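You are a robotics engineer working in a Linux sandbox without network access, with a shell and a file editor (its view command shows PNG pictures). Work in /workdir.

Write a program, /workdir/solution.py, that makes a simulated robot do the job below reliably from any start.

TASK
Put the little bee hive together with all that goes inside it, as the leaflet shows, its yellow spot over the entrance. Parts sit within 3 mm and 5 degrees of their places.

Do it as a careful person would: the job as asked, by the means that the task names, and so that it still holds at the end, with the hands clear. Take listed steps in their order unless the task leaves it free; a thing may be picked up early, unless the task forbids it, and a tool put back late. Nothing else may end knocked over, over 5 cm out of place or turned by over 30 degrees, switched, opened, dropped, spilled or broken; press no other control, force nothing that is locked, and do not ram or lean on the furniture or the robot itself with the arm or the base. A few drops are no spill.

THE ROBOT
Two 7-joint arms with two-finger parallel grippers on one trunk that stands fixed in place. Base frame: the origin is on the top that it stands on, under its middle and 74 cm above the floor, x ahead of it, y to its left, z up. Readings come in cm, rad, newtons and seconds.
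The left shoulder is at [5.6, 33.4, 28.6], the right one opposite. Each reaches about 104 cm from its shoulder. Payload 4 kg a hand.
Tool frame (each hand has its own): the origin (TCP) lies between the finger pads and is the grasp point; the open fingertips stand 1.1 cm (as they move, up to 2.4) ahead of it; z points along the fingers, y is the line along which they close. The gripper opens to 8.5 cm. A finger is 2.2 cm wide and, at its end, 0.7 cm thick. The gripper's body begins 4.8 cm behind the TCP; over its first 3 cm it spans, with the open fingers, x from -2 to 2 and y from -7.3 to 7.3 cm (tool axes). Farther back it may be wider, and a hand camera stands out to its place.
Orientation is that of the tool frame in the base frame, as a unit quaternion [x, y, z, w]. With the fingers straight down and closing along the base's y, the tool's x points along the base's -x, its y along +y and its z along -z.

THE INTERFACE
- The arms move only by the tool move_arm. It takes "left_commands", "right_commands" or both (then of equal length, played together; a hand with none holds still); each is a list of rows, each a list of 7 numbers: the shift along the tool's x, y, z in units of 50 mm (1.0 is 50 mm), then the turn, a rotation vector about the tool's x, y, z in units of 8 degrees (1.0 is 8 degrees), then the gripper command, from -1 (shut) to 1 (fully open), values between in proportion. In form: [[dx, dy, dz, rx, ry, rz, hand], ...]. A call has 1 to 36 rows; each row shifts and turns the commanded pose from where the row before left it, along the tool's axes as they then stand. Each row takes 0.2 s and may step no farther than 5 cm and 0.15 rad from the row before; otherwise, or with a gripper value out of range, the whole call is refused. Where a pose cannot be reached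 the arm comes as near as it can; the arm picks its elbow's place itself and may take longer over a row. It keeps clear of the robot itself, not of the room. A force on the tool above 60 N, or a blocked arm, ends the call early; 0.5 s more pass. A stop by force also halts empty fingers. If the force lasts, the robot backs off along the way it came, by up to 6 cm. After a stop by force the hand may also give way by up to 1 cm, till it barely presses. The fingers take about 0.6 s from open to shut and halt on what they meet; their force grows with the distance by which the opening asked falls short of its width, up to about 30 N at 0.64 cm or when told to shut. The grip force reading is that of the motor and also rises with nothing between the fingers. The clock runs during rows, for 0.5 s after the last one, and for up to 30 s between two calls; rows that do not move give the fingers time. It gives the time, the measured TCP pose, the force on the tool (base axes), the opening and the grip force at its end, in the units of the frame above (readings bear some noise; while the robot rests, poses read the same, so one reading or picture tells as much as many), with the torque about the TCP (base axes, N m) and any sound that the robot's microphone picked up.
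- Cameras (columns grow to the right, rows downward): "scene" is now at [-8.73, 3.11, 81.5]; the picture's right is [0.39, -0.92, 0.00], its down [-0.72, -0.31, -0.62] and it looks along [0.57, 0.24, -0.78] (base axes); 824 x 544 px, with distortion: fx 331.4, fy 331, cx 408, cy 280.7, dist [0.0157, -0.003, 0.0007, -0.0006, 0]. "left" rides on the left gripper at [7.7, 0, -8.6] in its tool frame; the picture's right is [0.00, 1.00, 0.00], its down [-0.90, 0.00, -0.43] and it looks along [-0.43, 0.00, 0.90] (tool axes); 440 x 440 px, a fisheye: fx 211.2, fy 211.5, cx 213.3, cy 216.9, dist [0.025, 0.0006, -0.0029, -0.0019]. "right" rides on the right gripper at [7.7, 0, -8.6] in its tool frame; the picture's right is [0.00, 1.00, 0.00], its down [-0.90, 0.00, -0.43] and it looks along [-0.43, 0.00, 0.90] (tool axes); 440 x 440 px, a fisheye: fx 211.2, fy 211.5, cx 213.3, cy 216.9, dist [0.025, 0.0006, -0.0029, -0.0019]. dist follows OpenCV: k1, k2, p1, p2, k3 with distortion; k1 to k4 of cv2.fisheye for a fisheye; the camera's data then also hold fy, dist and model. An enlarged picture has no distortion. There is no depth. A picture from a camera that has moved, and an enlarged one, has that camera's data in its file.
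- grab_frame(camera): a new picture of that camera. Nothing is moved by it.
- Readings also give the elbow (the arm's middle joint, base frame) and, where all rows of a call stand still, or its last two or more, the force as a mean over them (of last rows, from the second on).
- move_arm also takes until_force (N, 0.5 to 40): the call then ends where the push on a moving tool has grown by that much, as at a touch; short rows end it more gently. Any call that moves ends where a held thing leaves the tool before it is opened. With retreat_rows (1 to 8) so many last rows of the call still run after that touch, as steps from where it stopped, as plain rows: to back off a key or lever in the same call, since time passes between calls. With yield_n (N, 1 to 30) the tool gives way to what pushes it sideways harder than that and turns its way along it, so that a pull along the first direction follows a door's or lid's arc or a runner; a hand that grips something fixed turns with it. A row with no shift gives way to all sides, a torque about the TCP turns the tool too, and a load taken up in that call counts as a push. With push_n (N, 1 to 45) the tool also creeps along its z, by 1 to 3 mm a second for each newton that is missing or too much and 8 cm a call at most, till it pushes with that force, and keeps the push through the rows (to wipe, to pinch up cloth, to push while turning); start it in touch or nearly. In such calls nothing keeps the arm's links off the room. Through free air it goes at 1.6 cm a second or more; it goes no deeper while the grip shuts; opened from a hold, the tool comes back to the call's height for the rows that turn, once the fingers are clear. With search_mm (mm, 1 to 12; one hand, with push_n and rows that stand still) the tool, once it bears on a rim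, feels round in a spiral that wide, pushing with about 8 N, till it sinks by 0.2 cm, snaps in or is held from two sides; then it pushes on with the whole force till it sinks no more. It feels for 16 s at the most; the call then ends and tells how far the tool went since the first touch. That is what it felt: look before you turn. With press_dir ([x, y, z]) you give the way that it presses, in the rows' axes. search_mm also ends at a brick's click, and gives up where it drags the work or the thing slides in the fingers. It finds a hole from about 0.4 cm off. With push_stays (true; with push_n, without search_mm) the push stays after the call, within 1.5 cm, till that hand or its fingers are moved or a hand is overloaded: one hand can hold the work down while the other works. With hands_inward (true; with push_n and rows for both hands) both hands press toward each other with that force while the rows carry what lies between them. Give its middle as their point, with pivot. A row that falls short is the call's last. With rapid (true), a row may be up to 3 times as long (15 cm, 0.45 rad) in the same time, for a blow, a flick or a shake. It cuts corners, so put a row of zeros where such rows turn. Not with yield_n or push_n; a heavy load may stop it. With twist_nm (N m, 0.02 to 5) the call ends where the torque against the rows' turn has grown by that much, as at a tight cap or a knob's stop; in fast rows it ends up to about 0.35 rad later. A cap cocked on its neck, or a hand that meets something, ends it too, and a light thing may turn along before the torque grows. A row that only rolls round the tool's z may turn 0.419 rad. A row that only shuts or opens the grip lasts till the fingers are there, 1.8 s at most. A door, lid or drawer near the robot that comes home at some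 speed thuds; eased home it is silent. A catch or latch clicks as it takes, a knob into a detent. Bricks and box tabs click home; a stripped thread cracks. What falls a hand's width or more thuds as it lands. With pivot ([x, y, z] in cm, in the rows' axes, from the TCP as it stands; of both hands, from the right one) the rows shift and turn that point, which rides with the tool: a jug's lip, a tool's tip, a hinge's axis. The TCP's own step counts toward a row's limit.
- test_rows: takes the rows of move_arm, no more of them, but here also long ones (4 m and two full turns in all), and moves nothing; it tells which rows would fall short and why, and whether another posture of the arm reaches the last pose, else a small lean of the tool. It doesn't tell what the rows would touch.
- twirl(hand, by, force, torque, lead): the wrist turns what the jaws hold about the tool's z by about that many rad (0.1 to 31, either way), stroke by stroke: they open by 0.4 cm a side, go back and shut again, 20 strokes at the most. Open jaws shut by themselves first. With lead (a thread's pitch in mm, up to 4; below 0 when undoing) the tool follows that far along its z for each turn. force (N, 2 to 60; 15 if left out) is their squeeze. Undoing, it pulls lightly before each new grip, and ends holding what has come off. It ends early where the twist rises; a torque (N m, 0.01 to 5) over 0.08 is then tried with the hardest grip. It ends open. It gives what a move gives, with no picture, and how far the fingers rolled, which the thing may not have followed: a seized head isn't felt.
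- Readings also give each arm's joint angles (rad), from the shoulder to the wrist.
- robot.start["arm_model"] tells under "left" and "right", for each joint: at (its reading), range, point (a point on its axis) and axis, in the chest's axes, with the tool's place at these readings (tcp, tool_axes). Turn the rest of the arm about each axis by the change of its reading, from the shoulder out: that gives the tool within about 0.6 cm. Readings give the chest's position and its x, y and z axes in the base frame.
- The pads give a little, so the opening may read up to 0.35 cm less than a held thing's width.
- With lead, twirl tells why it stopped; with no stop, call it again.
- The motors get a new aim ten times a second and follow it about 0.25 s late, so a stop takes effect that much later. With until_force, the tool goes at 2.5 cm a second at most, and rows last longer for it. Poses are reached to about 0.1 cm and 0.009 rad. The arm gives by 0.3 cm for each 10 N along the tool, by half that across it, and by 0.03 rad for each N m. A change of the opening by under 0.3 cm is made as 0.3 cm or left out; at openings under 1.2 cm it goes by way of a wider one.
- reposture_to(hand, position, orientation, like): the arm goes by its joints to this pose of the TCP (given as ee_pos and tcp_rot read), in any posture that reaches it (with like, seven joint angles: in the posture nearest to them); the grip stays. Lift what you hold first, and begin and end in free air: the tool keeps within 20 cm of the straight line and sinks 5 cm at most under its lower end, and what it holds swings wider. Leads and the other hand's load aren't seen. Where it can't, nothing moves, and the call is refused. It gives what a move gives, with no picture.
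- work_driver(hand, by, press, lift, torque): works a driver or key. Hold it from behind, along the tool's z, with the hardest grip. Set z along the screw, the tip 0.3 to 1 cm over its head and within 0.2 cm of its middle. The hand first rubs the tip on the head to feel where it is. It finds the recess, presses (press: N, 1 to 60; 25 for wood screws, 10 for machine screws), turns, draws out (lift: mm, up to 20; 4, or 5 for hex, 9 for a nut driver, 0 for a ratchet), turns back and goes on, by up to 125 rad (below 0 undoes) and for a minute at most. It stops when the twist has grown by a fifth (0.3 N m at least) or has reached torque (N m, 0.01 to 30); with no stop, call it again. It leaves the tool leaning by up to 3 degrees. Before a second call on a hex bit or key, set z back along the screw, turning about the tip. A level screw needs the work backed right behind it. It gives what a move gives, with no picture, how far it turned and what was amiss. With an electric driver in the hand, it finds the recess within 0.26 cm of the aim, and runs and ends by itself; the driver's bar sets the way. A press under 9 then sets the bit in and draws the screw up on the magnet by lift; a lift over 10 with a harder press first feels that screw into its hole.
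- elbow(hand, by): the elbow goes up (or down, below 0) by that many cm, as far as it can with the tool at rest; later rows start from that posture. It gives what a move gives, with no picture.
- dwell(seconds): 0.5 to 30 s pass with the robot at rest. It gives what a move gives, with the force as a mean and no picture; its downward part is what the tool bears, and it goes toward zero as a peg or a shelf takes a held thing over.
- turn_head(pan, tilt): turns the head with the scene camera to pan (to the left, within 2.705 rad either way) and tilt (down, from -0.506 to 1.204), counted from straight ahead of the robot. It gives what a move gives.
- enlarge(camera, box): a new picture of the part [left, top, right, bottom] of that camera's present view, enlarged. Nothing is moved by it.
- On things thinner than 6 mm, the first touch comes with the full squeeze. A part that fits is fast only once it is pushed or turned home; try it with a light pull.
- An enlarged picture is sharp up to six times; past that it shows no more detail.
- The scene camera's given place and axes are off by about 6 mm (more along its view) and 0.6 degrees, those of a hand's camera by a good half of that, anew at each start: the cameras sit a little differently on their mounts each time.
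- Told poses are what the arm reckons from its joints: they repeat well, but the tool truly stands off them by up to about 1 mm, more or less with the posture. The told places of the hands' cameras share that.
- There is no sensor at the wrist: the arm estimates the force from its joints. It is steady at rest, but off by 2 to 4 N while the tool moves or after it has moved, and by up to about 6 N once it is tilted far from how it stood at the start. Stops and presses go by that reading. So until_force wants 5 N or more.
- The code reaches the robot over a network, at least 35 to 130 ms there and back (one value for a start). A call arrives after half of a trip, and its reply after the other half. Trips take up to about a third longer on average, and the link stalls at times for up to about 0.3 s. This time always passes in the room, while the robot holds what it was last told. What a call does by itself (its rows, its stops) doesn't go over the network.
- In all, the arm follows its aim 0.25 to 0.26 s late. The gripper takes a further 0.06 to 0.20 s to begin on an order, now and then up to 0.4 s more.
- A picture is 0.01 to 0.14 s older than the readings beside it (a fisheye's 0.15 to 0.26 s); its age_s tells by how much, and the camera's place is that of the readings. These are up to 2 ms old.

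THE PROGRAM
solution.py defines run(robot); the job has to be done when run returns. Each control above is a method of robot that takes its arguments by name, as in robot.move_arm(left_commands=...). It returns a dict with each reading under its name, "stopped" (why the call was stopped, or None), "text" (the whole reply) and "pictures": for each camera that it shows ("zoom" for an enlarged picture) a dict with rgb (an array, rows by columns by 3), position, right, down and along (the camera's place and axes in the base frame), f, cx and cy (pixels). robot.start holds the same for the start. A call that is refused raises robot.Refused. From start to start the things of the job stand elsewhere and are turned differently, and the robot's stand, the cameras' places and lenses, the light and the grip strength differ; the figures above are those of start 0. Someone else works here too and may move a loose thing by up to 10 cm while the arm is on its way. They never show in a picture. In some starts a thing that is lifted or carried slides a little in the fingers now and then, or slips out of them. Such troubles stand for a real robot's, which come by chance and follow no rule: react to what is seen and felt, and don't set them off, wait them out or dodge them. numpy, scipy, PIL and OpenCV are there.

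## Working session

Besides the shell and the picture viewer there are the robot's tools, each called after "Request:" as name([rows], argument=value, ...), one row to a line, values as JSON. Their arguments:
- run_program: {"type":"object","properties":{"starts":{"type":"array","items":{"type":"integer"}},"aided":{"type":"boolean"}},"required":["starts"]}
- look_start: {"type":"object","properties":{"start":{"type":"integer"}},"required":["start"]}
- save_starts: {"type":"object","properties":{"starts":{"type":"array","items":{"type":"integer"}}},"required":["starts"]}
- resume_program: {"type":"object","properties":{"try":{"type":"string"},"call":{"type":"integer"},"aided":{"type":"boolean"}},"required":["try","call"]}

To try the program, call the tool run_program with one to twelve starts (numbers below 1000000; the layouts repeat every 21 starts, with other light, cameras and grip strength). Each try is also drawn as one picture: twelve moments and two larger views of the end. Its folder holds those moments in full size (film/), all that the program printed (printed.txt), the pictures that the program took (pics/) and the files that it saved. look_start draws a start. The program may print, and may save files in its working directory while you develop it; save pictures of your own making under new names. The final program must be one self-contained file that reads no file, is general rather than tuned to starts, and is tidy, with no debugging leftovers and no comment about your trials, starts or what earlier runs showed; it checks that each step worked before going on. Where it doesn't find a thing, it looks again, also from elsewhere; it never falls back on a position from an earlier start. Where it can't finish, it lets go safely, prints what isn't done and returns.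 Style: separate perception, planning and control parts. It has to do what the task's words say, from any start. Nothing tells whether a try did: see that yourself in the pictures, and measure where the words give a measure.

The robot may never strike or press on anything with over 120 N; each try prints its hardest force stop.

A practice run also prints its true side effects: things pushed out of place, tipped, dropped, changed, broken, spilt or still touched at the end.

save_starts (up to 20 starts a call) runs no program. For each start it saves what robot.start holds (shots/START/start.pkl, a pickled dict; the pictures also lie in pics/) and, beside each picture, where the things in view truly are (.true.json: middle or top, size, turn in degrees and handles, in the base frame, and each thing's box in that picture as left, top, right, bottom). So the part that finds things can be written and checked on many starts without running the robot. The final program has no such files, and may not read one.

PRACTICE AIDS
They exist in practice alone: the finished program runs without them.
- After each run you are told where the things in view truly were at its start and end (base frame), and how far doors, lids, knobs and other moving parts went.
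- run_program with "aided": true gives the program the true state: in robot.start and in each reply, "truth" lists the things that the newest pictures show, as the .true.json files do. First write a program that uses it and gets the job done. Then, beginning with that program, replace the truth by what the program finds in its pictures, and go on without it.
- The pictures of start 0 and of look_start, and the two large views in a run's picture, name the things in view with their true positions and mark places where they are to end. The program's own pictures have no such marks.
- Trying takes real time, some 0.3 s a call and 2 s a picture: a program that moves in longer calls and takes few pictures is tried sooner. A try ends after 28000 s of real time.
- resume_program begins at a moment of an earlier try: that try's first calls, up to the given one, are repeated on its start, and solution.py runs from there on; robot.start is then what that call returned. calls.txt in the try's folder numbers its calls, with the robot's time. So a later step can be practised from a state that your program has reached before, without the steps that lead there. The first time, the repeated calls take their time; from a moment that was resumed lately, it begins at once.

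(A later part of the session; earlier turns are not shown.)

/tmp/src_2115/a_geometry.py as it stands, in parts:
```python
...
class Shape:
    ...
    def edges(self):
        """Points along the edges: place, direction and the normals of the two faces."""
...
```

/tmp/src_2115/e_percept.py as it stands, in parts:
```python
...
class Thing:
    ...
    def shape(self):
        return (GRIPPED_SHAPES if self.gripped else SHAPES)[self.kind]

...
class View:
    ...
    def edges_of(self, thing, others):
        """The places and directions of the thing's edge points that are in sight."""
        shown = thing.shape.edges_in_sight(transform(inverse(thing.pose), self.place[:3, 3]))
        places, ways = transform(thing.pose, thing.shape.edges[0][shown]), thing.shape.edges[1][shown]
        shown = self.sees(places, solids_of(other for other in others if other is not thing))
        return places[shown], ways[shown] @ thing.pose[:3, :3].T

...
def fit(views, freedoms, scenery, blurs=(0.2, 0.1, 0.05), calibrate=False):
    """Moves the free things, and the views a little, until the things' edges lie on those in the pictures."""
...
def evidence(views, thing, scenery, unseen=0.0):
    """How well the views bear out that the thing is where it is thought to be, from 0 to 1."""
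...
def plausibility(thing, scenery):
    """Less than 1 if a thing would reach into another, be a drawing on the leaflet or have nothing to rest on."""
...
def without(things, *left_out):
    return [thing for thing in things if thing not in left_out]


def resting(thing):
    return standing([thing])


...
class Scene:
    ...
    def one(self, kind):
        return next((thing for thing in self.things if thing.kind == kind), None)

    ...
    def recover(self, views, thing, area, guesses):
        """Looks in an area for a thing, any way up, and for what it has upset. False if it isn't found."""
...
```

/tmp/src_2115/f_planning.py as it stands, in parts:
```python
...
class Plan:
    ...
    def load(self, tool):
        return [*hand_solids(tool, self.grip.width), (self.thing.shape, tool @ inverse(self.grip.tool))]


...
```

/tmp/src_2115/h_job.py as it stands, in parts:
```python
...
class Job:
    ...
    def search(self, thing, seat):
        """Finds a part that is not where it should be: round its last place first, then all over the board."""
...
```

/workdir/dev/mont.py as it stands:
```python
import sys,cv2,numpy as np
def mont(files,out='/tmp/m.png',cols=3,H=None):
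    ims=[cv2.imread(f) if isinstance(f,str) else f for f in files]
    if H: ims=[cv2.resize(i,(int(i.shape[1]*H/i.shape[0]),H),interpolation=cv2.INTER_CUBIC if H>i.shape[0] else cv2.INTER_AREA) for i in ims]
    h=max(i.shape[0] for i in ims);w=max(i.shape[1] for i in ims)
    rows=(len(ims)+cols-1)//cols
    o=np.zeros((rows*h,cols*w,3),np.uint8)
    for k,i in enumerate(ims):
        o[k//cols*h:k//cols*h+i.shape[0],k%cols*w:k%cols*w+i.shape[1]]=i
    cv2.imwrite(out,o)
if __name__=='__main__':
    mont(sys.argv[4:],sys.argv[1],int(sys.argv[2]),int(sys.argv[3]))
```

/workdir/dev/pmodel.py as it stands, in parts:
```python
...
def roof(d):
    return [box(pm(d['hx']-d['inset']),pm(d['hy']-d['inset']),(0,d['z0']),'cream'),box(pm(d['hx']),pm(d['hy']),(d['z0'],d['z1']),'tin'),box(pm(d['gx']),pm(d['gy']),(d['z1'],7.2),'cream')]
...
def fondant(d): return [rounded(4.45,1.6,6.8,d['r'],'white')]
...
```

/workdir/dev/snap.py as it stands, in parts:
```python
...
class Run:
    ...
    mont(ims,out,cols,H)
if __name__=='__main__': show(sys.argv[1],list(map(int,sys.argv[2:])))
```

Request:
run_program(starts=[2008,2009,2010,2011,2012,2013,2014], aided=true)

```text
start 2008: the program ran to its end; ended at 1184 s after 633 calls; force stops 0; side effects: none; picture: runs/030_start2008/film.png
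truly, at the start (base frame, cm): entrance block middle [69.5, 13.5, 1.6], turned 90.0 degrees; hive body middle [49.5, -9.0, 5.9], turned 90.0 degrees; wax frame middle [66.5, -21.0, 6.0], turned 90.0 degrees; wax frame middle [66.5, -16.0, 6.0], turned 90.0 degrees; wax frame middle [66.5, -11.0, 6.0], turned 90.0 degrees; wax frame middle [66.5, -6.0, 6.0], turned 90.0 degrees; queen excluder middle [66.5, -1.0, 7.0], turned 90.0 degrees; frame feeder middle [67.0, 34.0, 4.7], turned 90.0 degrees; fondant block middle [68.0, 5.5, 4.3], turned 90.0 degrees; crown board middle [67.0, 50.0, 2.8], turned 90.0 degrees; queen cell plug middle [69.5, 22.0, 3.0], turned 90.0 degrees; feed hole cork middle [69.5, 27.2, 2.0], turned 90.0 degrees; hive roof middle [50.0, 47.0, 4.5], turned 90.0 degrees; hive leaflet middle [30.8, 22.1, 13.3], turned 90.0 degrees; hive floor middle [53.2, 18.0, 2.7], turned 90.0 degrees; hive board middle [58.0, 18.0, 1.8], turned 90.0 degrees
truly, at the end (base frame, cm): hive body middle [52.0, 17.9, 8.5], turned 90.0 degrees; hive roof middle [52.1, 18.0, 16.3], turned 90.0 degrees; hive leaflet middle [30.8, 22.1, 13.3], turned 90.0 degrees; hive floor middle [53.3, 18.0, 2.7], turned 90.0 degrees; hive board middle [58.0, 18.0, 1.8], turned 90.0 degrees
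The hive is together.
t 1184 pics 315 cpu 400
96 INJECT block 3 at [63.61, 13.54, 9.09]
109 found block [68.27 13.43  1.6 ] [   0.    0. -180.] rr [ 0.07 -0.07 -0.  ]
196 INJECT body 1 at [43.63, -9.03, 17.15]
216 found body [49.07 -9.01  5.9 ] [ 0.  -0.  -0.2] rr [-0.03 -0.11 -0.  ]
290 INJECT excluder 9 at [62.91, 3.33, 29.23]
308 found excluder [65.35  0.26  6.1 ] [  -0.2  -94.5 -153.1] rr [-0.05 -0.14 -0.1 ]
483 INJECT frame 8 at [64.91, -13.61, 27.86]
493 found frame [ 65.57 -14.73   8.33] [ 0.  -0.3  0.2] rr [-0.03 -0.13 -0.07]
614 INJECT feeder 3 at [66.94, 34.01, 22.27]
629 found feeder [66.94 33.93  4.65] [  -0.     0.  -179.9] rr [ 0.04  0.03 -0.05]
698 INJECT fondant 9 at [64.12, 9.54, 25.14]
716 found fondant [66.33  7.59  4.85] [-0.1  8.7  0.8] rr [ 0.03 -0.01 -0.05]
791 INJECT crown 8 at [59.99, 47.63, 21.37]
805 found crown [66.48 49.22  2.75] [ 0.   0.  -0.5] rr [ 0.08  0.02 -0.05]
882 INJECT cork 1 at [69.51, 27.2, 10.61]
896 found cork [69.48 27.11  1.95] [ 0.  0. -0.] rr [-0.02  0.01 -0.05]
967 INJECT plug 5 at [69.49, 21.98, 23.04]
986 found plug [69.33 21.98  2.88] [-2.4  4.8  0.1] rr [-0.17 -0.12 -0.12]
1053 INJECT roof 6 at [50.05, 46.96, 15.15]
1067 found roof [50.07 46.9   4.5 ] [  0.    0.  179.9] rr [ 0.07 -0.1   0.  ]
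1118 found roof [50.17 46.81  4.5 ] [  -0.    -0.  -179.6] rr [-0.03 -0.09  0.  ]

start 2009: the program ran to its end; ended at 1232 s after 648 calls; force stops 0; side effects: hv feeder was dropped, not set down; hv crown was dropped, not set down; hv roof was dropped, not set down; picture: runs/030_start2009/film.png
truly, at the start (base frame, cm): entrance block middle [69.5, 13.5, 1.6], turned 90.0 degrees; hive body middle [49.5, -9.0, 5.9], turned 90.0 degrees; wax frame middle [66.5, -21.0, 6.0], turned 90.0 degrees; wax frame middle [66.5, -16.0, 6.0], turned 90.0 degrees; wax frame middle [66.5, -11.0, 6.0], turned 90.0 degrees; wax frame middle [66.5, -6.0, 6.0], turned 90.0 degrees; queen excluder middle [66.5, -1.0, 7.0], turned 90.0 degrees; frame feeder middle [67.0, 34.0, 4.7], turned 90.0 degrees; fondant block middle [68.0, 5.5, 4.3], turned 90.0 degrees; crown board middle [67.0, 50.0, 2.8], turned 90.0 degrees; queen cell plug middle [69.5, 22.0, 3.0], turned 90.0 degrees; feed hole cork middle [69.5, 27.2, 2.0], turned 90.0 degrees; hive roof middle [50.0, 47.0, 4.5], turned 90.0 degrees; hive leaflet middle [27.4, 23.6, 13.3], turned 94.0 degrees; hive floor middle [53.3, 18.0, 2.7], turned 90.0 degrees; hive board middle [58.0, 18.0, 1.8], turned 90.0 degrees
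truly, at the end (base frame, cm): hive body middle [52.1, 17.9, 8.5], turned 90.0 degrees; hive roof middle [52.1, 18.0, 16.3], turned 90.0 degrees; hive leaflet middle [27.4, 23.6, 13.3], turned 94.0 degrees; hive floor middle [53.3, 18.0, 2.7], turned 90.0 degrees; hive board middle [58.0, 18.0, 1.8], turned 90.0 degrees
The hive is together.
t 1232 pics 322 cpu 415
109 INJECT block 3 at [62.59, 17.71, 10.74]
123 found block [64.98 20.45  1.6 ] [-0.  -0.  -5.4] rr [-0.02  0.05 -0.  ]
212 INJECT body 4 at [44.02, -5.71, 17.09]
231 found body [48.99 -8.11  5.9 ] [ 0.  -0.  -0.4] rr [-0.01  0.09  0.  ]
302 INJECT excluder 3 at [65.83, -0.92, 26.47]
320 found excluder [66.78 -0.95  6.95] [ -0.    0.  179.8] rr [-0.02  0.05 -0.05]
439 INJECT frame 9 at [63.62, -6.7, 28.0]
450 found frame [65.42 -9.06  8.32] [0.  0.  0.4] rr [ 0.02  0.04 -0.08]
525 INJECT frame 6 at [66.17, -15.71, 27.83]
540 found frame [ 64.52 -13.09   6.92] [-34.4 -20.8  -2.2] 0 err [0.02 0.11 0.02]
612 INJECT frame 9 at [64.64, -16.93, 27.8]
631 found frame [ 65.52 -18.76   8.3 ] [-0.   0.1 -0. ] rr [ 0.02  0.04 -0.1 ]
709 INJECT feeder 8 at [63.13, 31.4, 25.05]
720 found feeder [64.63 32.64  4.65] [-0.  -0.   2.5] rr [ 0.03  0.04 -0.05]
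790 INJECT fondant 1 at [67.73, 5.5, 16.68]
810 found fondant [67.81  5.71  4.3 ] [ -0.   -0.  178.3] rr [ 0.01  0.11 -0.  ]
889 INJECT crown 9 at [59.04, 46.11, 21.49]
903 found crown [65.23 47.57  2.75] [ 0.  -0.  -0.1] rr [ 0.03  0.07 -0.05]
975 INJECT cork 4 at [69.51, 27.17, 18.71]
986 found cork [69.55 27.2   1.95] [-0. -0. -0.] rr [-0.05  0.   -0.05]
1058 INJECT plug 5 at [69.58, 21.98, 23.14]
1073 found plug [69.47 22.06  2.99] [-0.2  1.3  0. ] rr [-0.03  0.06 -0.01]
1148 INJECT roof 11 at [50.55, 41.88, 27.7]
1162 found roof [50.66 44.08  4.5 ] [-0.   0.  -0.8] 0 err [0.06 0.08 0.  ]

start 2010: the program ran to its end; ended at 1196 s after 633 calls; force stops 0; side effects: hv crown was dropped, not set down; hv feeder was dropped, not set down; hv roof was dropped, not set down; picture: runs/030_start2010/film.png
truly, at the start (base frame, cm): entrance block middle [69.5, 13.5, 1.6], turned 90.0 degrees; hive body middle [49.5, -9.0, 5.9], turned 90.0 degrees; wax frame middle [66.5, -21.0, 6.0], turned 90.0 degrees; wax frame middle [66.5, -16.0, 6.0], turned 90.0 degrees; wax frame middle [66.5, -11.0, 6.0], turned 90.0 degrees; wax frame middle [66.5, -6.0, 6.0], turned 90.0 degrees; queen excluder middle [66.5, -1.0, 7.0], turned 90.0 degrees; frame feeder middle [67.0, 34.0, 4.7], turned 90.0 degrees; fondant block middle [68.0, 5.5, 4.3], turned 90.0 degrees; crown board middle [67.0, 50.0, 2.8], turned 90.0 degrees; queen cell plug middle [69.5, 22.0, 3.0], turned 90.0 degrees; feed hole cork middle [69.5, 27.2, 2.0], turned 90.0 degrees; hive roof middle [50.0, 47.0, 4.5], turned 90.0 degrees; hive leaflet middle [30.0, 21.2, 13.3], turned 91.0 degrees; hive floor middle [53.3, 18.0, 2.7], turned 90.0 degrees; hive board middle [58.0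, 18.0, 1.8], turned 90.0 degrees
truly, at the end (base frame, cm): hive body middle [52.0, 17.9, 8.5], turned 90.0 degrees; hive roof middle [52.0, 17.9, 16.3], turned 90.0 degrees; hive leaflet middle [30.0, 21.2, 13.3], turned 91.0 degrees; hive floor middle [53.3, 18.0, 2.7], turned 90.0 degrees; hive board middle [58.0, 18.0, 1.8], turned 90.0 degrees
Not in place: fondant.
t 1196 pics 312 cpu 395
101 INJECT block 3 at [63.63, 13.59, 9.05]
115 found block [67.37 13.66  1.6 ] [ -0.   -0.  178.1] rr [-0.03 -0.04  0.  ]
202 INJECT body 3 at [43.87, -7.46, 17.16]
221 found body [48.93 -8.75  5.9 ] [-0.  -0.  -0.2] rr [-0.07  0.05  0.  ]
296 INJECT excluder 6 at [65.56, -0.75, 29.27]
314 found excluder [66.57 -1.36  6.91] [ -0.1  -5.6 179.8] rr [-0.03 -0.06 -0.09]
474 INJECT frame 4 at [66.11, -16.04, 27.13]
484 found frame [ 66.39 -16.07   5.95] [ 0.   0.  -0.4] rr [-0.01 -0.07 -0.05]
557 INJECT frame 3 at [66.31, -21.0, 24.96]
572 found frame [ 66.74 -19.38   5.91] [   0.1  -31.9 -177.1] rr [-0.06  0.02  0.01]
650 INJECT feeder 8 at [63.74, 31.65, 24.99]
669 found feeder [65.93 37.05  4.78] [-54.3  -0.7   1.3] rr [ 0.03 -0.05 -0.02]
748 INJECT fondant 2 at [67.69, 5.4, 19.62]
764 found fondant [67.89  5.55  4.3 ] [  0.    0.  177.2] rr [-0.01 -0.05 -0.  ]
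817 unseated fondant [ 0.19 -0.23 -0.05] tilt 3.3 turn 0.0
817 no plan
846 INJECT crown 6 at [60.84, 49.59, 21.38]
865 found crown [66.25 49.97  2.75] [ 0.  -0.  -0.3] rr [-0.05 -0.03 -0.05]
937 INJECT cork 3 at [69.42, 27.11, 16.15]
955 found cork [69.43 27.04  1.95] [-0. -0. -0.] rr [ 0.03 -0.06 -0.05]
1028 INJECT plug 8 at [68.99, 21.65, 25.27]
1038 found plug [69.48 21.75  3.07] [-2.8  0.6  0. ] rr [-0.12 -0.15  0.07]
1113 INJECT roof 10 at [50.29, 44.03, 27.76]
1132 found roof [50.29 45.83  4.5 ] [0.  0.  1.1] rr [-0.01 -0.07  0.  ]

start 2011: the program ran to its end; ended at 1282 s after 684 calls; force stops 0; side effects: none; picture: runs/030_start2011/film.png
truly, at the start (base frame, cm): entrance block middle [74.5, 8.5, 1.6], turned 90.0 degrees; hive body middle [54.5, -14.0, 5.9], turned 90.0 degrees; wax frame middle [71.5, -26.0, 6.0], turned 90.0 degrees; wax frame middle [71.5, -21.0, 6.0], turned 90.0 degrees; wax frame middle [71.5, -16.0, 6.0], turned 90.0 degrees; wax frame middle [71.5, -11.0, 6.0], turned 90.0 degrees; queen excluder middle [71.5, -6.0, 7.0], turned 90.0 degrees; frame feeder middle [72.0, 29.0, 4.7], turned 90.0 degrees; fondant block middle [73.0, 0.5, 4.3], turned 90.0 degrees; crown board middle [72.0, 45.0, 2.8], turned 90.0 degrees; queen cell plug middle [74.5, 17.0, 3.0], turned 90.0 degrees; feed hole cork middle [74.5, 22.2, 2.0], turned 90.0 degrees; hive roof middle [55.0, 42.0, 4.5], turned 90.0 degrees; hive leaflet middle [35.1, 25.7, 13.3], turned 94.0 degrees; hive floor middle [58.3, 13.0, 2.7], turned 90.0 degrees; hive board middle [63.0, 13.0, 1.8], turned 90.0 degrees
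truly, at the end (base frame, cm): hive body middle [57.0, 13.0, 8.5], turned 91.0 degrees; hive roof middle [56.9, 12.9, 16.3], turned 90.0 degrees; hive leaflet middle [35.1, 25.7, 13.3], turned 94.0 degrees; hive floor middle [58.3, 12.9, 2.7], turned 90.0 degrees; hive board middle [63.0, 13.0, 1.8], turned 90.0 degrees
The hive is together.
t 1282 pics 339 cpu 416
95 INJECT block 1 at [73.58, 9.14, 9.25]
109 found block [74.66  8.5   1.6 ] [ 0.  -0.   1.3] 0 err [0.06 0.   0.  ]
199 INJECT body 3 at [48.91, -12.52, 17.26]
211 found body [ 54.04 -13.63   5.9 ] [ 0.  -0.   0.6] 0 err [0.04 0.07 0.  ]
282 INJECT excluder 5 at [71.27, -6.03, 29.32]
301 #28 trace_hive True [-0.06 -0.06  0.  ]
301 found excluder [71.66 -5.92  6.78] [  -0.     0.3 -179.8] rr [ 0.06  0.08 -0.22]
365 unseated excluder [ 0.07  0.23 -0.21] tilt 1.5 turn 0.6
522 INJECT frame 6 at [71.12, -20.75, 27.88]
532 #61 trace_hive True [-0.19  0.03 -0.  ]
532 found frame [ 71.43 -16.38   3.83] [  0.4 122.  132.1] 6 err [0.03 0.02 0.13]
615 INJECT frame 4 at [62.86, -11.76, 15.63]
630 found frame [ 67.69 -14.7    3.91] [-89.4 -21.2 -14.2] 2 err [0.09 0.   0.01]
694 handed over frame
743 INJECT feeder 2 at [72.03, 28.94, 19.58]
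762 found feeder [72.11 29.01  4.65] [ 0.  -0.   2.4] rr [ 0.01  0.11 -0.05]
842 INJECT fondant 2 at [72.19, 0.48, 19.72]
853 found fondant [73.04  0.43  4.3 ] [  -0.     0.  -179.6] rr [ 0.04  0.03 -0.  ]
937 INJECT crown 12 at [60.79, 34.16, 21.32]
950 found crown [68.39 38.07  5.33] [-0.1 24.8  0.4] rr [-0.11  0.07  0.03]
1020 INJECT cork 3 at [74.23, 22.25, 16.29]
1039 found cork [74.64 22.07  1.95] [-0. -0. -0.] rr [ 0.04  0.07 -0.05]
1115 INJECT plug 2 at [74.19, 16.99, 15.57]
1126 found plug [74.38 16.98  3.18] [-1.3  4.4  0.1] rr [-0.12 -0.02  0.18]
1200 INJECT roof 2 at [55.1, 42.07, 17.78]
1212 found roof [55.01 41.98  4.5 ] [0.  0.  0.8] 0 err [0.01 0.08 0.  ]

start 2012: the program ran to its end; ended at 1351 s after 690 calls; force stops 0; side effects: hv crown was dropped, not set down; hv feeder was dropped, not set down; hv roof was dropped, not set down; picture: runs/030_start2012/film.png
truly, at the start (base frame, cm): entrance block middle [69.5, 8.5, 1.6], turned 90.0 degrees; hive body middle [49.5, -14.0, 5.9], turned 90.0 degrees; wax frame middle [66.5, -26.0, 6.0], turned 90.0 degrees; wax frame middle [66.5, -21.0, 6.0], turned 90.0 degrees; wax frame middle [66.5, -16.0, 6.0], turned 90.0 degrees; wax frame middle [66.5, -11.0, 6.0], turned 90.0 degrees; queen excluder middle [66.5, -6.0, 7.0], turned 90.0 degrees; frame feeder middle [67.0, 29.0, 4.7], turned 90.0 degrees; fondant block middle [68.0, 0.5, 4.3], turned 90.0 degrees; crown board middle [67.0, 45.0, 2.8], turned 90.0 degrees; queen cell plug middle [69.5, 17.0, 3.0], turned 90.0 degrees; feed hole cork middle [69.5, 22.2, 2.0], turned 90.0 degrees; hive roof middle [50.0, 42.0, 4.5], turned 90.0 degrees; hive leaflet middle [30.8, 21.5, 13.3], turned 89.0 degrees;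 hive floor middle [53.3, 13.0, 2.7], turned 90.0 degrees; hive board middle [58.0, 13.0, 1.8], turned 90.0 degrees
truly, at the end (base frame, cm): hive body middle [52.0, 12.9, 8.5], turned 90.0 degrees; hive roof middle [52.1, 13.0, 16.3], turned 90.0 degrees; hive leaflet middle [30.8, 21.5, 13.3], turned 89.0 degrees; hive floor middle [53.3, 13.0, 2.7], turned 90.0 degrees; hive board middle [58.0, 13.0, 1.8], turned 90.0 degrees
The hive is together.
t 1352 pics 337 cpu 440
103 INJECT block 0 at [69.5, 8.44, 9.11]
117 found block [69.56  8.38  1.6 ] [   0.     0.  -179.1] rr [-0.04 -0.12  0.  ]
204 INJECT body 3 at [43.81, -12.58, 17.22]
223 found body [ 49.15 -13.99   5.9 ] [ 0.  -0.  -0.7] rr [-0.05 -0.09  0.  ]
297 INJECT excluder 9 at [63.16, -1.8, 29.22]
316 found excluder [64.72 -4.29  6.21] [-62.1  -0.2   0.3] rr [-0.08 -0.09 -0.09]
414 INJECT frame 6 at [65.96, -10.81, 27.89]
425 found frame [66.7  -9.52  5.82] [  -0.1  -31.6 -177.2] rr [-0.   -0.12 -0.08]
501 INJECT frame 9 at [64.13, -11.88, 27.79]
516 found frame [65.6  -8.63  4.03] [-90.    0.   -0.3] rr [-0.1  -0.13  0.03]
590 INJECT frame 5 at [66.48, -26.23, 27.71]
609 found frame [ 65.09 -23.88   6.63] [-27.9 -12.1  -2.5] rr [-0.01 -0.08 -0.07]
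688 INJECT frame 2 at [62.72, -4.38, 14.02]
698 found frame [65.65 -8.34  4.02] [-89.9  -0.5   0.3] rr [-0.05 -0.14  0.02]
759 handed over frame
804 INJECT feeder 5 at [67.07, 28.94, 25.09]
819 found feeder [67.14 28.7   4.65] [ -0.   -0.  178.4] rr [ 0.04 -0.   -0.05]
899 INJECT fondant 2 at [67.41, 0.37, 19.67]
917 found fondant [67.92  0.14  4.3 ] [ -0.    0.  179.8] rr [-0.08 -0.16 -0.  ]
998 INJECT crown 5 at [60.9, 45.02, 21.33]
1012 found crown [66.5  44.9   2.75] [-0.  -0.  -0.3] rr [ 0.   -0.1  -0.05]
1091 INJECT cork 5 at [69.51, 22.12, 21.06]
1106 found cork [69.63 22.2   1.95] [-0.  0.  0.] rr [-0.07 -0.1  -0.05]
1179 INJECT plug 7 at [69.52, 16.99, 25.18]
1198 found plug [69.46 16.91  2.98] [-0.6  0.6  0. ] rr [-0.04 -0.09 -0.02]
1272 INJECT roof 11 at [50.53, 36.89, 27.75]
1286 found roof [50.35 39.63  4.5 ] [-0.  0. -0.] rr [-0.05 -0.07  0.  ]

start 2013: the program ran to its end; ended at 1467 s after 754 calls; force stops 0; side effects: none; picture: runs/030_start2013/film.png
truly, at the start (base frame, cm): entrance block middle [69.5, 13.5, 1.6], turned 90.0 degrees; hive body middle [49.5, -9.0, 5.9], turned 90.0 degrees; wax frame middle [66.5, -21.0, 6.0], turned 90.0 degrees; wax frame middle [66.5, -16.0, 6.0], turned 90.0 degrees; wax frame middle [66.5, -11.0, 6.0], turned 90.0 degrees; wax frame middle [66.5, -6.0, 6.0], turned 90.0 degrees; queen excluder middle [66.5, -1.0, 7.0], turned 90.0 degrees; frame feeder middle [67.0, 34.0, 4.7], turned 90.0 degrees; fondant block middle [68.0, 5.5, 4.3], turned 90.0 degrees; crown board middle [67.0, 50.0, 2.8], turned 90.0 degrees; queen cell plug middle [69.5, 22.0, 3.0], turned 90.0 degrees; feed hole cork middle [69.5, 27.2, 2.0], turned 90.0 degrees; hive roof middle [50.0, 47.0,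 4.5], turned 90.0 degrees; hive leaflet middle [29.7, 22.1, 13.3], turned 89.0 degrees; hive floor middle [53.3, 18.0, 2.7], turned 90.0 degrees; hive board middle [58.0, 18.0, 1.8], turned 90.0 degrees
truly, at the end (base frame, cm): hive body middle [52.1, 18.0, 8.5], turned 90.0 degrees; hive roof middle [52.1, 18.1, 16.3], turned 90.0 degrees; hive leaflet middle [29.7, 22.1, 13.3], turned 89.0 degrees; hive floor middle [53.3, 18.0, 2.7], turned 90.0 degrees; hive board middle [58.0, 18.0, 1.8], turned 90.0 degrees
The hive is together.
t 1467 pics 364 cpu 472
104 INJECT block 1 at [68.64, 13.46, 9.11]
118 found block [69.72 13.33  1.6 ] [ 0.  -0.  -1.2] rr [-0.08 -0.07  0.  ]
200 INJECT body 9 at [45.15, 7.41, 17.13]
220 found body [50.01  2.93  7.63] [11.  -0.2 -2.8] rr [-0.19  0.03  0.03]
295 INJECT excluder 7 at [64.94, 0.14, 29.27]
313 found excluder [66.38 -1.04  6.95] [-0.  -0.  -0.7] rr [-0.12  0.06 -0.05]
394 INJECT frame 11 at [60.75, 3.0, 27.97]
405 found frame [54.48 -0.42  6.18] [  0.2 -83.8   0.2] rr [-0.12 -0.02 -0.02]
498 found frame [ 66.49 -16.01   5.95] [-0.   0.   0.5] rr [-0.11 -0.01 -0.05]
569 INJECT frame 4 at [66.05, -21.03, 27.12]
588 found frame [ 66.51 -20.98   5.95] [-0.  -0.  -0.9] rr [-0.09  0.02 -0.05]
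664 INJECT frame 6 at [55.64, -0.78, 22.41]
675 found frame [54.67 -0.27  6.18] [ -3.1 -83.7  -3.4] rr [-0.13 -0.07 -0.02]
729 Setback hand_over there is no way for the hand
754 found frame [51.29 -9.49  1.6 ] [-84.6  36.  -36. ] rr [-0.11  0.01 -0.  ]
809 handed over frame
859 INJECT feeder 6 at [66.41, 33.63, 25.04]
878 found feeder [66.83 33.99  4.65] [ 0.   0.  -0.6] rr [ 0.03 -0.01 -0.05]
956 INJECT fondant 7 at [66.69, 6.59, 25.07]
966 found fondant [67.74  5.49  4.3 ] [0.  0.  0.3] rr [-0.06 -0.01 -0.  ]
1043 INJECT crown 4 at [60.93, 49.95, 20.52]
1062 found crown [66.38 49.92  2.75] [-0.  -0.  -0.3] rr [-0.12  0.02 -0.05]
1136 INJECT cork 1 at [69.47, 27.2, 10.59]
1155 found cork [69.36 27.24  1.95] [-0.  0.  0.] rr [-0.04  0.04 -0.05]
1227 INJECT plug 4 at [69.49, 21.93, 20.88]
1238 found plug [69.54 21.83  2.92] [-4.3  0.4  0. ] rr [-0.06 -0.17 -0.08]
1282 Setback lower the part sits badly in the fingers
1307 found plug [69.39 21.8   2.93] [-3.   2.   0.1] rr [-0.11 -0.1  -0.07]
1384 INJECT roof 4 at [50.03, 46.92, 23.35]
1398 found roof [50.12 46.86  4.5 ] [0.  0.  1.1] 0 err [0.02 0.06 0.  ]

start 2014: the program ran to its end; ended at 1228 s after 626 calls; force stops 0; side effects: hv crown was dropped, not set down; hv feeder was dropped, not set down; hv roof was dropped, not set down; picture: runs/030_start2014/film.png
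truly, at the start (base frame, cm): entrance block middle [74.5, 8.5, 1.6], turned 90.0 degrees; hive body middle [54.5, -14.0, 5.9], turned 90.0 degrees; wax frame middle [71.5, -26.0, 6.0], turned 90.0 degrees; wax frame middle [71.5, -21.0, 6.0], turned 90.0 degrees; wax frame middle [71.5, -16.0, 6.0], turned 90.0 degrees; wax frame middle [71.5, -11.0, 6.0], turned 90.0 degrees; queen excluder middle [71.5, -6.0, 7.0], turned 90.0 degrees; frame feeder middle [72.0, 29.0, 4.7], turned 90.0 degrees; fondant block middle [73.0, 0.5, 4.3], turned 90.0 degrees; crown board middle [72.0, 45.0, 2.8], turned 90.0 degrees; queen cell plug middle [74.5, 17.0, 3.0], turned 90.0 degrees; feed hole cork middle [74.5, 22.2, 2.0], turned 90.0 degrees; hive roof middle [55.0, 42.0, 4.5], turned 90.0 degrees; hive leaflet middle [34.9, 23.5, 13.3], turned 93.0 degrees; hive floor middle [58.3, 13.0, 2.7], turned 90.0 degrees; hive board middle [63.0, 13.0, 1.8], turned 90.0 degrees
truly, at the end (base frame, cm): hive body middle [57.0, 13.1, 8.5], turned 90.0 degrees; hive roof middle [57.0, 13.0, 16.3], turned 90.0 degrees; hive leaflet middle [34.9, 23.5, 13.3], turned 93.0 degrees; hive floor middle [58.3, 13.0, 2.7], turned 90.0 degrees; hive board middle [63.0, 13.0, 1.8], turned 90.0 degrees
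The hive is together.
t 1228 pics 313 cpu 414
102 INJECT block 4 at [65.79, 9.12, 9.31]
116 found block [69.6   8.43  1.6 ] [ -0.   -0.  179.4] rr [ 0.   -0.07  0.  ]
211 INJECT body 6 at [49.17, -13.55, 17.09]
223 found body [ 54.2  -16.63   5.9 ] [ 0.  -0.  -0.8] rr [-0.1   0.07  0.  ]
296 INJECT excluder 11 at [64.95, 2.68, 29.3]
314 found excluder [57.44  2.27  5.97] [ 120.8  -13.  -122.4] rr [-0.16  0.07  0.07]
314 no plan
314 shove excluder ('right', array([65.07,  0.89,  7.47]), array([60.47,  0.89,  7.47]))
374 found excluder [53.19  2.06  5.87] [-11.7  89.5 -11.2] rr [-0.11  0.06 -0.03]
423 found excluder [50.73  2.12  5.8 ] [ 120.5  -17.5 -121.4] rr [-0.07  0.02 -0.1 ]
487 handed over excluder
703 INJECT feeder 8 at [68.67, 26.79, 25.02]
721 found feeder [70.67 28.07  4.65] [  0.   -0.  178.2] rr [-0.03 -0.03 -0.05]
796 INJECT fondant 2 at [72.02, 0.43, 19.7]
806 found fondant [72.64  0.29  4.3 ] [ -0.    0.  177.9] rr [-0.06 -0.11 -0.  ]
886 INJECT crown 9 at [63.99, 41.03, 21.33]
906 found crown [70.2  42.58  2.75] [ 0.   0.  -0.4] rr [ 0.   -0.02 -0.05]
972 INJECT cork 8 at [73.59, 21.99, 23.3]
990 found cork [74.31 21.9   1.95] [-0.  0.  0.] rr [-0.09  0.   -0.05]
1060 INJECT plug 5 at [74.24, 16.87, 23.2]
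1070 found plug [74.5  16.96  2.87] [-1.3 -0.2 -0. ] rr [-0.   -0.04 -0.13]
1143 INJECT roof 7 at [54.95, 42.2, 27.7]
1162 found roof [54.95 42.1   4.5 ] [ 0.   0.  -0.4] rr [-0.05 -0.    0.  ]
```

```bash
cd /workdir; cat /tmp/reg023.txt | grep -c . ; grep "BAD\|False\|hive-" /tmp/reg023.txt | cut -c1-250; echo; sed -n '/===== fondant/,/===== crown/p' runs/030_start2010/log.txt | cut -c1-260
```

```text
81
023_start1104 110 plug False was False [] 15s  BAD [('plug', [69.4, 22.0, 3.0], [134.3, 45.0, -72.9])]
023_start1104 111 plug False was False [] 26s  BAD [('plug', [69.4, 22.0, 3.0], [134.3, 45.0, -72.9])]
023_start1104 112 plug False was True [] 25s  BAD [('plug', [69.4, 22.0, 3.0], [134.3, 45.0, -72.9])]
023_start1104 113 plug False was False [] 16s  BAD [('plug', [69.6, 22.0, 2.6], [134.3, 45.0, -72.9])]
023_start1104 114 plug False was False [] 24s  BAD [('plug', [69.6, 22.0, 2.6], [134.3, 45.0, -72.9])]
023_start1104 115 plug False was True [] 24s  BAD [('plug', [69.6, 22.0, 2.6], [134.3, 45.0, -72.9])]
023_start1104 116 plug False was False [] 16s  BAD [('plug', [69.6, 22.1, 2.8], [134.3, 45.0, -72.9])]
023_start1104 117 plug False was False [] 23s  BAD [('plug', [69.6, 22.1, 2.8], [134.3, 45.0, -72.9])]
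023_start1104 118 plug False was True [] 23s  BAD [('plug', [69.6, 22.1, 2.8], [134.3, 45.0, -72.9])]
023_start1104 119 plug False was False [] 15s  BAD [('plug', [69.6, 22.1, 2.8], [134.3, 45.0, -72.9])]
023_start1104 120 plug False was False [] 23s  BAD [('plug', [69.6, 22.1, 2.8], [134.3, 45.0, -72.9])]
023_start1104 121 plug False was True [] 22s  BAD [('plug', [69.6, 22.1, 2.8], [134.3, 45.0, -72.9])]
023_start1104 125 roof True was True [] 18s  BAD [('plug', [69.6, 22.1, 2.8], [134.3, 45.0, -72.9])]
023_start1105 49 frame True was True [('frame', False)] 28s  BAD [('frame', [66.3, -21.2, 6.0], [66.5, -22.7, 5.9])]
023_start1105 50 frame True was True [('frame', False)] 27s  BAD [('frame', [66.3, -21.2, 6.0], [66.5, -22.7, 5.9])]
023_start1105 145 plug True was True [('roof', True)] 23s  BAD [('roof', [64.7, 56.9, 14.4], [50.0, 47.0, 4.5])]
023_start1106 108 roof True was True [] 16s  BAD [('cork', [52.0, 22.9, 15.7], [49.5, 22.6, 16.3])]
023_start1107 86 fondant False was False [] 13s  BAD [('fondant', [59.1, 15.7, 17.9], [75.7, 20.5, 2.1])]
023_start1107 87 fondant False was False [] 21s  BAD [('fondant', [59.1, 15.7, 17.9], [75.7, 20.5, 2.1])]
023_start1107 88 fondant False was False [] 17s  BAD [('fondant', [59.1, 15.7, 17.9], [75.7, 20.5, 2.1])]
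023_start1107 89 fondant False was False [] 15s  BAD [('fondant', [59.1, 15.7, 17.9], [75.7, 20.5, 2.1])]
023_start1107 90 fondant False was False [] 14s  BAD [('fondant', [59.1, 15.7, 17.9], [75.7, 20.5, 2.1])]
023_start1107 91 fondant False was False [] 16s  BAD [('fondant', [59.1, 15.7, 17.9], [75.7, 20.5, 2.1])]
023_start1108 99 crown True was True [] 16s  BAD [('plug', [74.2, 17.2, 3.3], [74.5, 17.0, 3.0])]
023_start1108 100 crown True was True [] 14s  BAD [('plug', [74.2, 17.2, 3.3], [74.5, 17.0, 3.0])]
023_start1109 30 excluder True was True [('roof', True)] 21s  BAD [('roof', [53.3, 40.2, 16.2], [50.0, 42.0, 4.5])]
023_start1109 31 excluder True was True [] 16s  BAD [('roof', [53.8, 40.5, 15.8], [50.0, 42.0, 4.5])]
023_start1109 32 excluder True was True [] 15s  BAD [('roof', [53.8, 40.5, 15.8], [50.0, 42.0, 4.5])]
023_start1109 33 excluder True was True [] 15s  BAD [('roof', [53.8, 40.5, 15.8], [50.0, 42.0, 4.5])]
023_start1109 50 frame True was True [] 12s  BAD [('roof', [53.8, 40.5, 15.8], [50.0, 42.0, 4.5])]
023_start1109 67 frame True was True [] 13s  BAD [('roof', [53.8, 40.5, 15.8], [50.0, 42.0, 4.5])]
023_start1109 84 frame True was True [] 14s  BAD [('roof', [53.8, 40.5, 15.8], [50.0, 42.0, 4.5])]
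023_start1109 101 frame True was True [] 14s  BAD [('roof', [53.8, 40.5, 15.8], [50.0, 42.0, 4.5])]
023_start1109 118 frame True was True [] 13s  BAD [('roof', [53.8, 40.5, 15.8], [50.0, 42.0, 4.5])]
023_start1109 135 frame True was True [] 13s  BAD [('roof', [53.8, 40.5, 15.8], [50.0, 42.0, 4.5])]

 727.0 ===== fondant
 727.0  plan left [51.95 23.94  7.25] [-0. -8. -0.] [-0. -8. -0.] w 3.2 open 5.2
 727.0  > pick
 735.6   #83 refresh cpu 0.1 [0.75 0.83 0.75 0.7  0.91 0.78 0.68 0.62 0.74 0.68 0.63 0.71 0.95 9.   0.81 0.93]
 735.6   #84 confirm True fondant [67.98  5.41  4.3 ] [  0.   -0.  179.9] moved [-0.03 -0.08  0.  ] ev 0.96 [0.97, 0.97]  true [68.0, 5.5, 4.3] y90.0 t0 err [-0.02 -0.09  0.  ] cpu 0.6
 739.9    feel True [-0.    0.01 -0.04] F [-0.1  0.   1.5]
 739.9   #85 confirm True fondant [67.94  5.42  4.3 ] [ -0.   -0.  179.9] moved [-0.03  0.01  0.  ] ev 0.98 [0.97, 0.98]  true [68.0, 5.5, 4.3] y90.0 t0 err [-0.06 -0.08  0.  ] cpu 0.7
 744.1  grasped 3.04 8.7 F [-0.8  0.8  1.2]
 744.1  > carry
 745.5    feel True [-0.03  0.    0.07] F [-0.2 -1.4 -4.1]
 748.1 !! INJECT fondant 2 at [67.69, 5.4, 19.62]
 748.1 !! Setback go the part slipped out
 748.1  > back_off
 750.2  > search
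 764.3   #86 recover True fondant [67.89  5.55  4.3 ] [  0.    0.  177.2] moved [-0.1   0.18 -0.02] ev 0.90 [0.96, 0.92, 0.84, 0.92]  true [67.9, 5.6, 4.3] y87.0 t0 err [-0.01 -0.05 -0.  ] cpu 13.6
 764.3 !! found fondant [67.89  5.55  4.3 ] [  0.    0.  177.2] rr [-0.01 -0.05 -0.  ]
 764.3  plan right [51.95 23.94  7.25] [ -1. -23.  -3.] [ -0. -23.  -0.] w 3.2 open 5.2
 764.3  > pick
 784.5   #87 refresh cpu 0.1 [0.77 0.79 0.77 0.89 0.96 0.79 0.74 0.62 0.72 0.69 0.61 0.63 0.92 9.   0.78 0.93]
 784.5   #88 confirm True fondant [67.83  5.6   4.3 ] [ -0.   -0.  177.1] moved [-0.05  0.05  0.  ] ev 0.96 [0.94, 0.98]  true [67.9, 5.6, 4.3] y87.0 t0 err [-0.07  0.    0.  ] cpu 0.7
 789.0    feel True [-0.05  0.09 -0.  ] F [-0.7 -1.9 -2.7]
 789.0   #89 confirm True fondant [67.83  5.58  4.3 ] [ -0.   -0.  177.2] moved [ 0.   -0.02  0.  ] ev 0.94 [0.88, 0.98]  true [67.9, 5.6, 4.3] y87.0 t0 err [-0.07 -0.02  0.  ] cpu 0.7
 793.2  grasped 3.04 8.0 F [-0.5 -2.4 -1.9]
 793.2  > carry
 794.6    feel True [ 0.06 -0.04  0.01] F [-0.3 -1.4 -4. ]
 799.8   #90 measure True fondant [52.   23.91 20.25] [   0.    -0.3 -179.9] moved [ 0.06 -0.02  0.04] ev 0.95 [0.89, 0.95, 0.97] hive 0.81 true [52.0, 23.9, 20.2] y90.0 t0 err [-0.    0.01  0.05] cpu 2.0
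 799.8    held miss [-0.05 -0.02  9.6 ] tilt 0.2 turn 0.4 true [ 0.1 -0.   9.5]
 803.5    feel True [0.02 0.02 0.07] F [-1.1 -1.4 -3.5]
 803.5   #91 measure True fondant [51.97 23.91 18.66] [  0.1   0.6 179.6] moved [ 0.02  0.01 -0.01] ev 0.94 [0.89, 0.94, 0.97] hive 0.82 true [52.0, 23.9, 18.6] y89.0 t0 err [-0.03  0.01  0.06] cpu 1.8
 803.5    held miss [-0.02 -0.03  8.01] tilt 0.4 turn 0.1 true [ 0.1 -0.   7.9]
 803.5    settle [0.02 0.04 0.06] 0.007
 803.5  align True
 807.9    feel True [-0.04  0.02  0.01] F [-1.1 -1.4 -3.7]
 811.0    feel True [ 0.01 -0.11 -0.09] F [-0.9 -1.3 -4.3]
 811.0  slide True
 812.2    feel True [-0.    0.02  0.07] F [-0.5 -0.2 -3.3]
 812.2   #92 measure True fondant [51.93 23.92 12.28] [  0.2  -0.2 179.4] moved [-0.01 -0.01 -0.03] ev 0.94 [0.97, 0.94, 0.0] hive 0.82 true [51.9, 23.9, 12.3] y89.0 t0 err [ 0.03  0.02 -0.02] cpu 1.8
 812.2    held miss [0.02 0.01 1.64] tilt 0.2 turn 0.3 true [-0.   0.   1.6]
 812.2    settle [-0.01 -0.01  0.07] 0.004
 812.2  centre True
 812.2  lower True
 812.2  > let_go
 816.9   #93 measure True fondant [51.73 23.99 10.6 ] [  0.3   5.1 179.6] moved [-0.23  0.07 -0.04] ev 0.83 [0.84, 0.94, 0.72] hive 0.82 true [51.7, 24.2, 10.7] y90.0 t0 err [ 0.03 -0.21 -0.1 ] cpu 1.9
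 816.9 !! unseated fondant [ 0.19 -0.23 -0.05] tilt 3.3 turn 0.0
 816.9 !! no plan
 816.9 ===== crown
```

```bash
cd /workdir && cat dev/acc.py; python3 dev/acc.py runs/030_* 2>&1 | tail -30
```

```text
import sys,re,glob,numpy as np,collections
A=collections.defaultdict(list)
for pat in sys.argv[1:]:
  for d in sorted(glob.glob('/workdir/runs/'+pat+'*')):
    kind=None;last={}
    for l in open(d+'/log.txt'):
        if '=====' in l: kind=l.split()[-1];n=len(last)
        m=re.search(r'inspect \[(.*?)\] tilt (\S+) turn (\S+) true \[(.*?)\]',l)
        if m: last[(kind,n)]=(np.array(m[4].split(),float),float(m[2]),float(m[3]),np.array(m[1].split(),float))
    for (k,_),v in last.items(): A[k].append((np.linalg.norm(v[0]),v[1],v[2],d[-12:],v[0],v[3]))
for k,v in A.items():
    w=max(v,key=lambda x:x[0]);print(k,len(v),'true mean %.2f max %.2f'%(np.nanmean([x[0] for x in v]),w[0]),w[3],w[4],'seen',w[5],'tilt max',max(x[1] for x in v),'turn max',max(x[2] for x in v))
```

```bash
cd /workdir && cat > /tmp/fond.py <<'EOF'
import glob,re,pickle,numpy as np
for d in sorted(glob.glob('/workdir/runs/02[5-9]*')+glob.glob('/workdir/runs/03*')):
    try: T=open(d+'/log.txt').read()
    except: continue
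    m=re.search(r'===== fondant(.*?)(===== crown|$)',T,re.S)
    if not m: continue
    s=m[1];p=re.findall(r'plan (\w+) \[(.*?)\] \[(.*?)\] \[(.*?)\]',s)
    hm=re.findall(r'held miss \[(.*?)\] tilt (\S+) turn (\S+)',s)
    ms=re.findall(r'#(\d+) measure \w+ fondant',s)
    if not(p and hm and ms): continue
    sn=pickle.load(open(d+'/snaps.pkl','rb'))[int(ms[-1])]['truth']
    g=lambda n:[t for t in sn if t['name']==n]
    if not g('fondant block'): continue
    f,e,b=g('fondant block')[0],(g('frame feeder') or [None])[0],g('hive body')[0]
    last=re.findall(r'(?:inspect|unseated fondant) \[(.*?)\] tilt (\S+)',s)
    print(d[14:],p[-1][0],'lean',p[-1][3],'held',hm[-1][0],'| true vs feeder',e and (np.array(f['centre'])-e['centre']).round(1),'vs body',(np.array(f['centre'])-b['centre']).round(1),'y',f['yaw'],'t',f['tilt'],'| seen',last[-1:] )
EOF
python3 /tmp/fond.py
```

```text
026_start21 right lean  -0. -23.  -0. held  0.01 -0.04  2.23 | true vs feeder [ 0.  -0.1  0. ] vs body [0.  5.8 2.2] y 90.0 t 0 | seen [('-0.   -0.06  0.07', '2.5')]
026_start26 right lean  -0. -15.  -0. held  0.03 -0.05  2.18 | true vs feeder [0. 0. 0.] vs body [0.1 6.1 2.2] y 89.0 t 0 | seen [('-0.05 -0.06  0.04', '0.8')]
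026_start29 right lean   0. -15.   0. held  0.02 -0.02  2.11 | true vs feeder [0. 0. 0.] vs body [-0.1  6.   2.2] y 90.0 t 0 | seen [('0.13 0.01 0.02', '0.7')]
026_start30 left lean  0. -8.  0. held 0.07 0.01 2.14 | true vs feeder [-0.1  0.   0. ] vs body [-0.1  6.   2.2] y 91.0 t 0 | seen [('0.07 0.04 0.09', '1.5')]
026_start31 right lean  -0. -15.  -0. held 0.   0.02 2.27 | true vs feeder [0. 0. 0.] vs body [0.  6.  2.2] y 89.0 t 0 | seen [(' 0.   -0.    0.04', '0.8')]
026_start32 left lean -0. -8. -0. held 0.02 0.   2.02 | true vs feeder [-0.2 -0.2  0. ] vs body [-0.2  5.8  2.2] y 89.0 t 0 | seen [('0.26 0.12 0.03', '2.5')]
027_start33 left lean  0. -8.  0. held 0.   0.02 2.19 | true vs feeder [ 0.  -0.1  0. ] vs body [0.  6.  2.2] y 90.0 t 0 | seen [('-0.02 -0.04  0.05', '0.8')]
027_start34 left lean  0. -8.  0. held 0.05 0.03 1.7  | true vs feeder [-0.1 -0.1  0. ] vs body [-0.1  5.9  2.2] y 91.0 t 0 | seen [('-0.06 -0.21  0.07', '2.0')]
027_start35 left lean -0. -8. -0. held 0.01 0.05 2.29 | true vs feeder [-0.2  0.1  0. ] vs body [-0.2  6.1  2.2] y 90.0 t 0 | seen [('-0.22  0.07  0.05', '0.5')]
027_start36 left lean -0. -8. -0. held 0.  0.1 2.2 | true vs feeder [ 0.2 -0.2  0. ] vs body [0.3 5.7 2.2] y 90.0 t 0 | seen [('-0.2   0.24  0.06', '0.7')]
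027_start37 right lean  -0. -23.  -0. held 0.08 0.05 2.17 | true vs feeder [ 0.1 -0.1  0. ] vs body [0.1 5.9 2.2] y 91.0 t 0 | seen [('-0.   -0.01  0.03', '2.8')]
028_start38 right lean   0. -15.   1. held  0.06 -0.01  1.58 | true vs feeder [0.  0.2 0. ] vs body [0.  6.2 2.2] y 90.0 t 0 | seen [('-0.05 -0.23  0.04', '1.0')]
028_start39 left lean  0. -8.  0. held 0.02 0.03 1.55 | true vs feeder [0.1 0.2 0. ] vs body [0.1 6.2 2.2] y 90.0 t 0 | seen [('0.08 0.2  0.04', '0.6')]
028_start40 right lean   0. -23.   0. held  0.02 -0.04  1.67 | true vs feeder [-0.1  0.1  0. ] vs body [-0.2  6.1  2.2] y 89.0 t 0 | seen [(' 0.17 -0.18  0.03', '2.5')]
028_start42 right lean   0. -23.   0. held -0.06  0.08  1.51 | true vs feeder [-0.1  0.   0. ] vs body [-0.1  6.   2.2] y 91.0 t 0 | seen [('-0.05  0.01  0.02', '2.1')]
028_start43 right lean   0. -23.   1. held -0.01  0.07  1.65 | true vs feeder [ 0.1 -0.2  0. ] vs body [0.1 5.7 2.2] y 90.0 t 0 | seen [(' 0.09 -0.23  0.01', '0.8')]
028_start44 left lean  0. -8.  0. held -0.12 -0.03  1.53 | true vs feeder [0.  0.1 0. ] vs body [0.1 6.1 2.2] y 90.0 t 0 | seen [('-0.01 -0.13  0.04', '0.4')]
028_start45 left lean -0. -8. -0. held  0.   -0.02  1.59 | true vs feeder [ 0.1 -0.1  0. ] vs body [0.2 5.9 2.2] y 90.0 t 0 | seen [('-0.11  0.17  0.06', '1.6')]
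028_start46 left lean -0. -8. -1. held -0.01 -0.02  1.46 | true vs feeder [0. 0. 0.] vs body [0.  6.  2.2] y 89.0 t 0 | seen [('-0.03 -0.05  0.03', '0.6')]
029_start2000 right lean   0. -15.   0. held  0.03 -0.01  1.64 | true vs feeder [0. 0. 0.] vs body [0.  6.  2.2] y 89.0 t 0 | seen [('0.1  0.01 0.02', '0.2')]
029_start2001 right lean   0. -23.   0. held 0.01 0.08 1.67 | true vs feeder [0. 0. 0.] vs body [0.1 6.  2.2] y 91.0 t 0 | seen [('-0.05  0.11  0.06', '3.2')]
029_start2002 left lean -0. -8. -0. held -0.04 -0.05  1.56 | true vs feeder [0.2 0.  0. ] vs body [0.3 6.  2.2] y 89.0 t 0 | seen [('-0.17  0.05  0.04', '1.5')]
029_start2003 right lean   0. -23.   0. held -0.    0.04  1.59 | true vs feeder [0.1 0.  0. ] vs body [0.2 6.  2.2] y 91.0 t 0 | seen [('-0.01 -0.08 -0.02', '4.3')]
029_start2004 left lean   0. -15.   0. held  0.03 -0.03  1.58 | true vs feeder [0.1 0.  0. ] vs body [0.  6.  2.2] y 89.0 t 0 | seen [('0.01 0.01 0.03', '1.0')]
029_start2005 right lean   0. -15.  -0. held 0.03 0.02 1.59 | true vs feeder [0.1 0.  0. ] vs body [0.1 6.  2.2] y 89.0 t 0 | seen [('-0.06  0.02  0.02', '1.3')]
029_start2006 right lean   0. -23.   0. held  0.08 -0.01  1.6  | true vs feeder [0.1 0.  0. ] vs body [0.1 6.1 2.2] y 90.0 t 0 | seen [('0.07 0.06 0.  ', '4.2')]
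029_start2007 left lean   0. -15.   1. held 0.03 0.09 1.4  | true vs feeder [0.1 0.  0. ] vs body [0.1 6.  2.2] y 90.0 t 0 | seen [(' 0.04 -0.05 -0.  ', '3.1')]
030_start2008 left lean -0. -8. -0. held  0.04 -0.06  1.67 | true vs feeder [ 0.1 -0.1  0. ] vs body [0.1 5.9 2.2] y 88.0 t 0 | seen [(' 0.11 -0.19  0.15', '1.1')]
030_start2009 left lean  0. -0.  0. held  0.02 -0.04  1.5  | true vs feeder [ 0.  -0.2  0. ] vs body [0.  5.8 2.2] y 90.0 t 0 | seen [('0.01 0.25 0.05', '0.7')]
030_start2010 right lean  -0. -23.  -0. held 0.02 0.01 1.64 | true vs feeder [-0.2  0.2  0. ] vs body [-0.2  6.3  2.2] y 90.0 t 0 | seen [(' 0.19 -0.23 -0.05', '3.3')]
030_start2011 right lean   1. -32.   1. held -0.02  0.06  1.46 | true vs feeder [-0.2  0.   0. ] vs body [-0.3  5.9  2.2] y 90.0 t 0 | seen [(' 0.15 -0.11  0.11', '3.1')]
030_start2012 right lean  -0. -15.  -1. held -0.06  0.05  1.65 | true vs feeder [ 0.2 -0.1  0. ] vs body [0.1 5.9 2.2] y 90.0 t 0 | seen [('-0.2   0.07  0.08', '1.6')]
030_start2013 left lean -0. -8. -1. held -0.03 -0.03  1.59 | true vs feeder [0. 0. 0.] vs body [0.1 6.  2.2] y 89.0 t 0 | seen [(' 0.03 -0.05  0.05', '0.6')]
030_start2014 right lean  -0. -23.  -1. held 0.04 0.02 1.6  | true vs feeder [-0.2 -0.1  0. ] vs body [-0.2  5.9  2.2] y 88.0 t 0 | seen [('0.21 0.14 0.03', '0.1')]
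```

```bash
cd /workdir && cat > /tmp/t10.py <<'EOF'
exec(open('/workdir/dev/snap.py').read().split("if __name__")[0])
for run,n in(('023_start1109',30),('023_start1105',145)):
    R=Run(run);sc,V,t,d=R.load(n);roof=sc.one('roof');oth=without(sc.things,t)
    print(run,'roof',roof.middle,[len(v.edges_of(roof,oth)[0]) for v in V],[round(evidence([v],roof,oth,9),2) for v in V],evidence(V,roof,oth,9),len(roof.shape.edges[0]))
    b=roof.pose;fit(V,[resting(roof)],oth);print(' refit',roof.middle,evidence(V,roof,oth,9),plausibility(roof,oth));roof.pose=b
    sc.recover(V,t,*d['args'])
    print(' after',roof.middle,[len(v.edges_of(roof,sc.things)[0]) for v in V],[round(evidence([v],roof,sc.things,9),2) for v in V],evidence(V,roof,sc.things,9),plausibility(roof,sc.things),roof.settled)
EOF
OMP_NUM_THREADS=1 python3 /tmp/t10.py
```

```text
023_start1109 roof [49.97 42.02  4.5 ] [0, 35, 0, 0] [9, 0.28, 9, 9] 0.2808454161281464 976
 refit [49.97 42.1   4.5 ] 0.3278582715155024 1.0
 after [53.25 40.23 16.2 ] [0, 2, 51, 0] [9, 9, 0.81, 9] 0.8125805099445548 0.75 False
023_start1105 roof [50.06 46.92  4.5 ] [63, 80, 5, 79] [0.27, 0.43, 9, 0.36] 0.3700060044327484 976
 refit [50.   46.96  4.5 ] 0.5676295058282295 1.0
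 after [64.73 56.88 14.39] [0, 0, 142, 0] [9, 9, 0.92, 9] 0.9213153065839692 0.75 False
```

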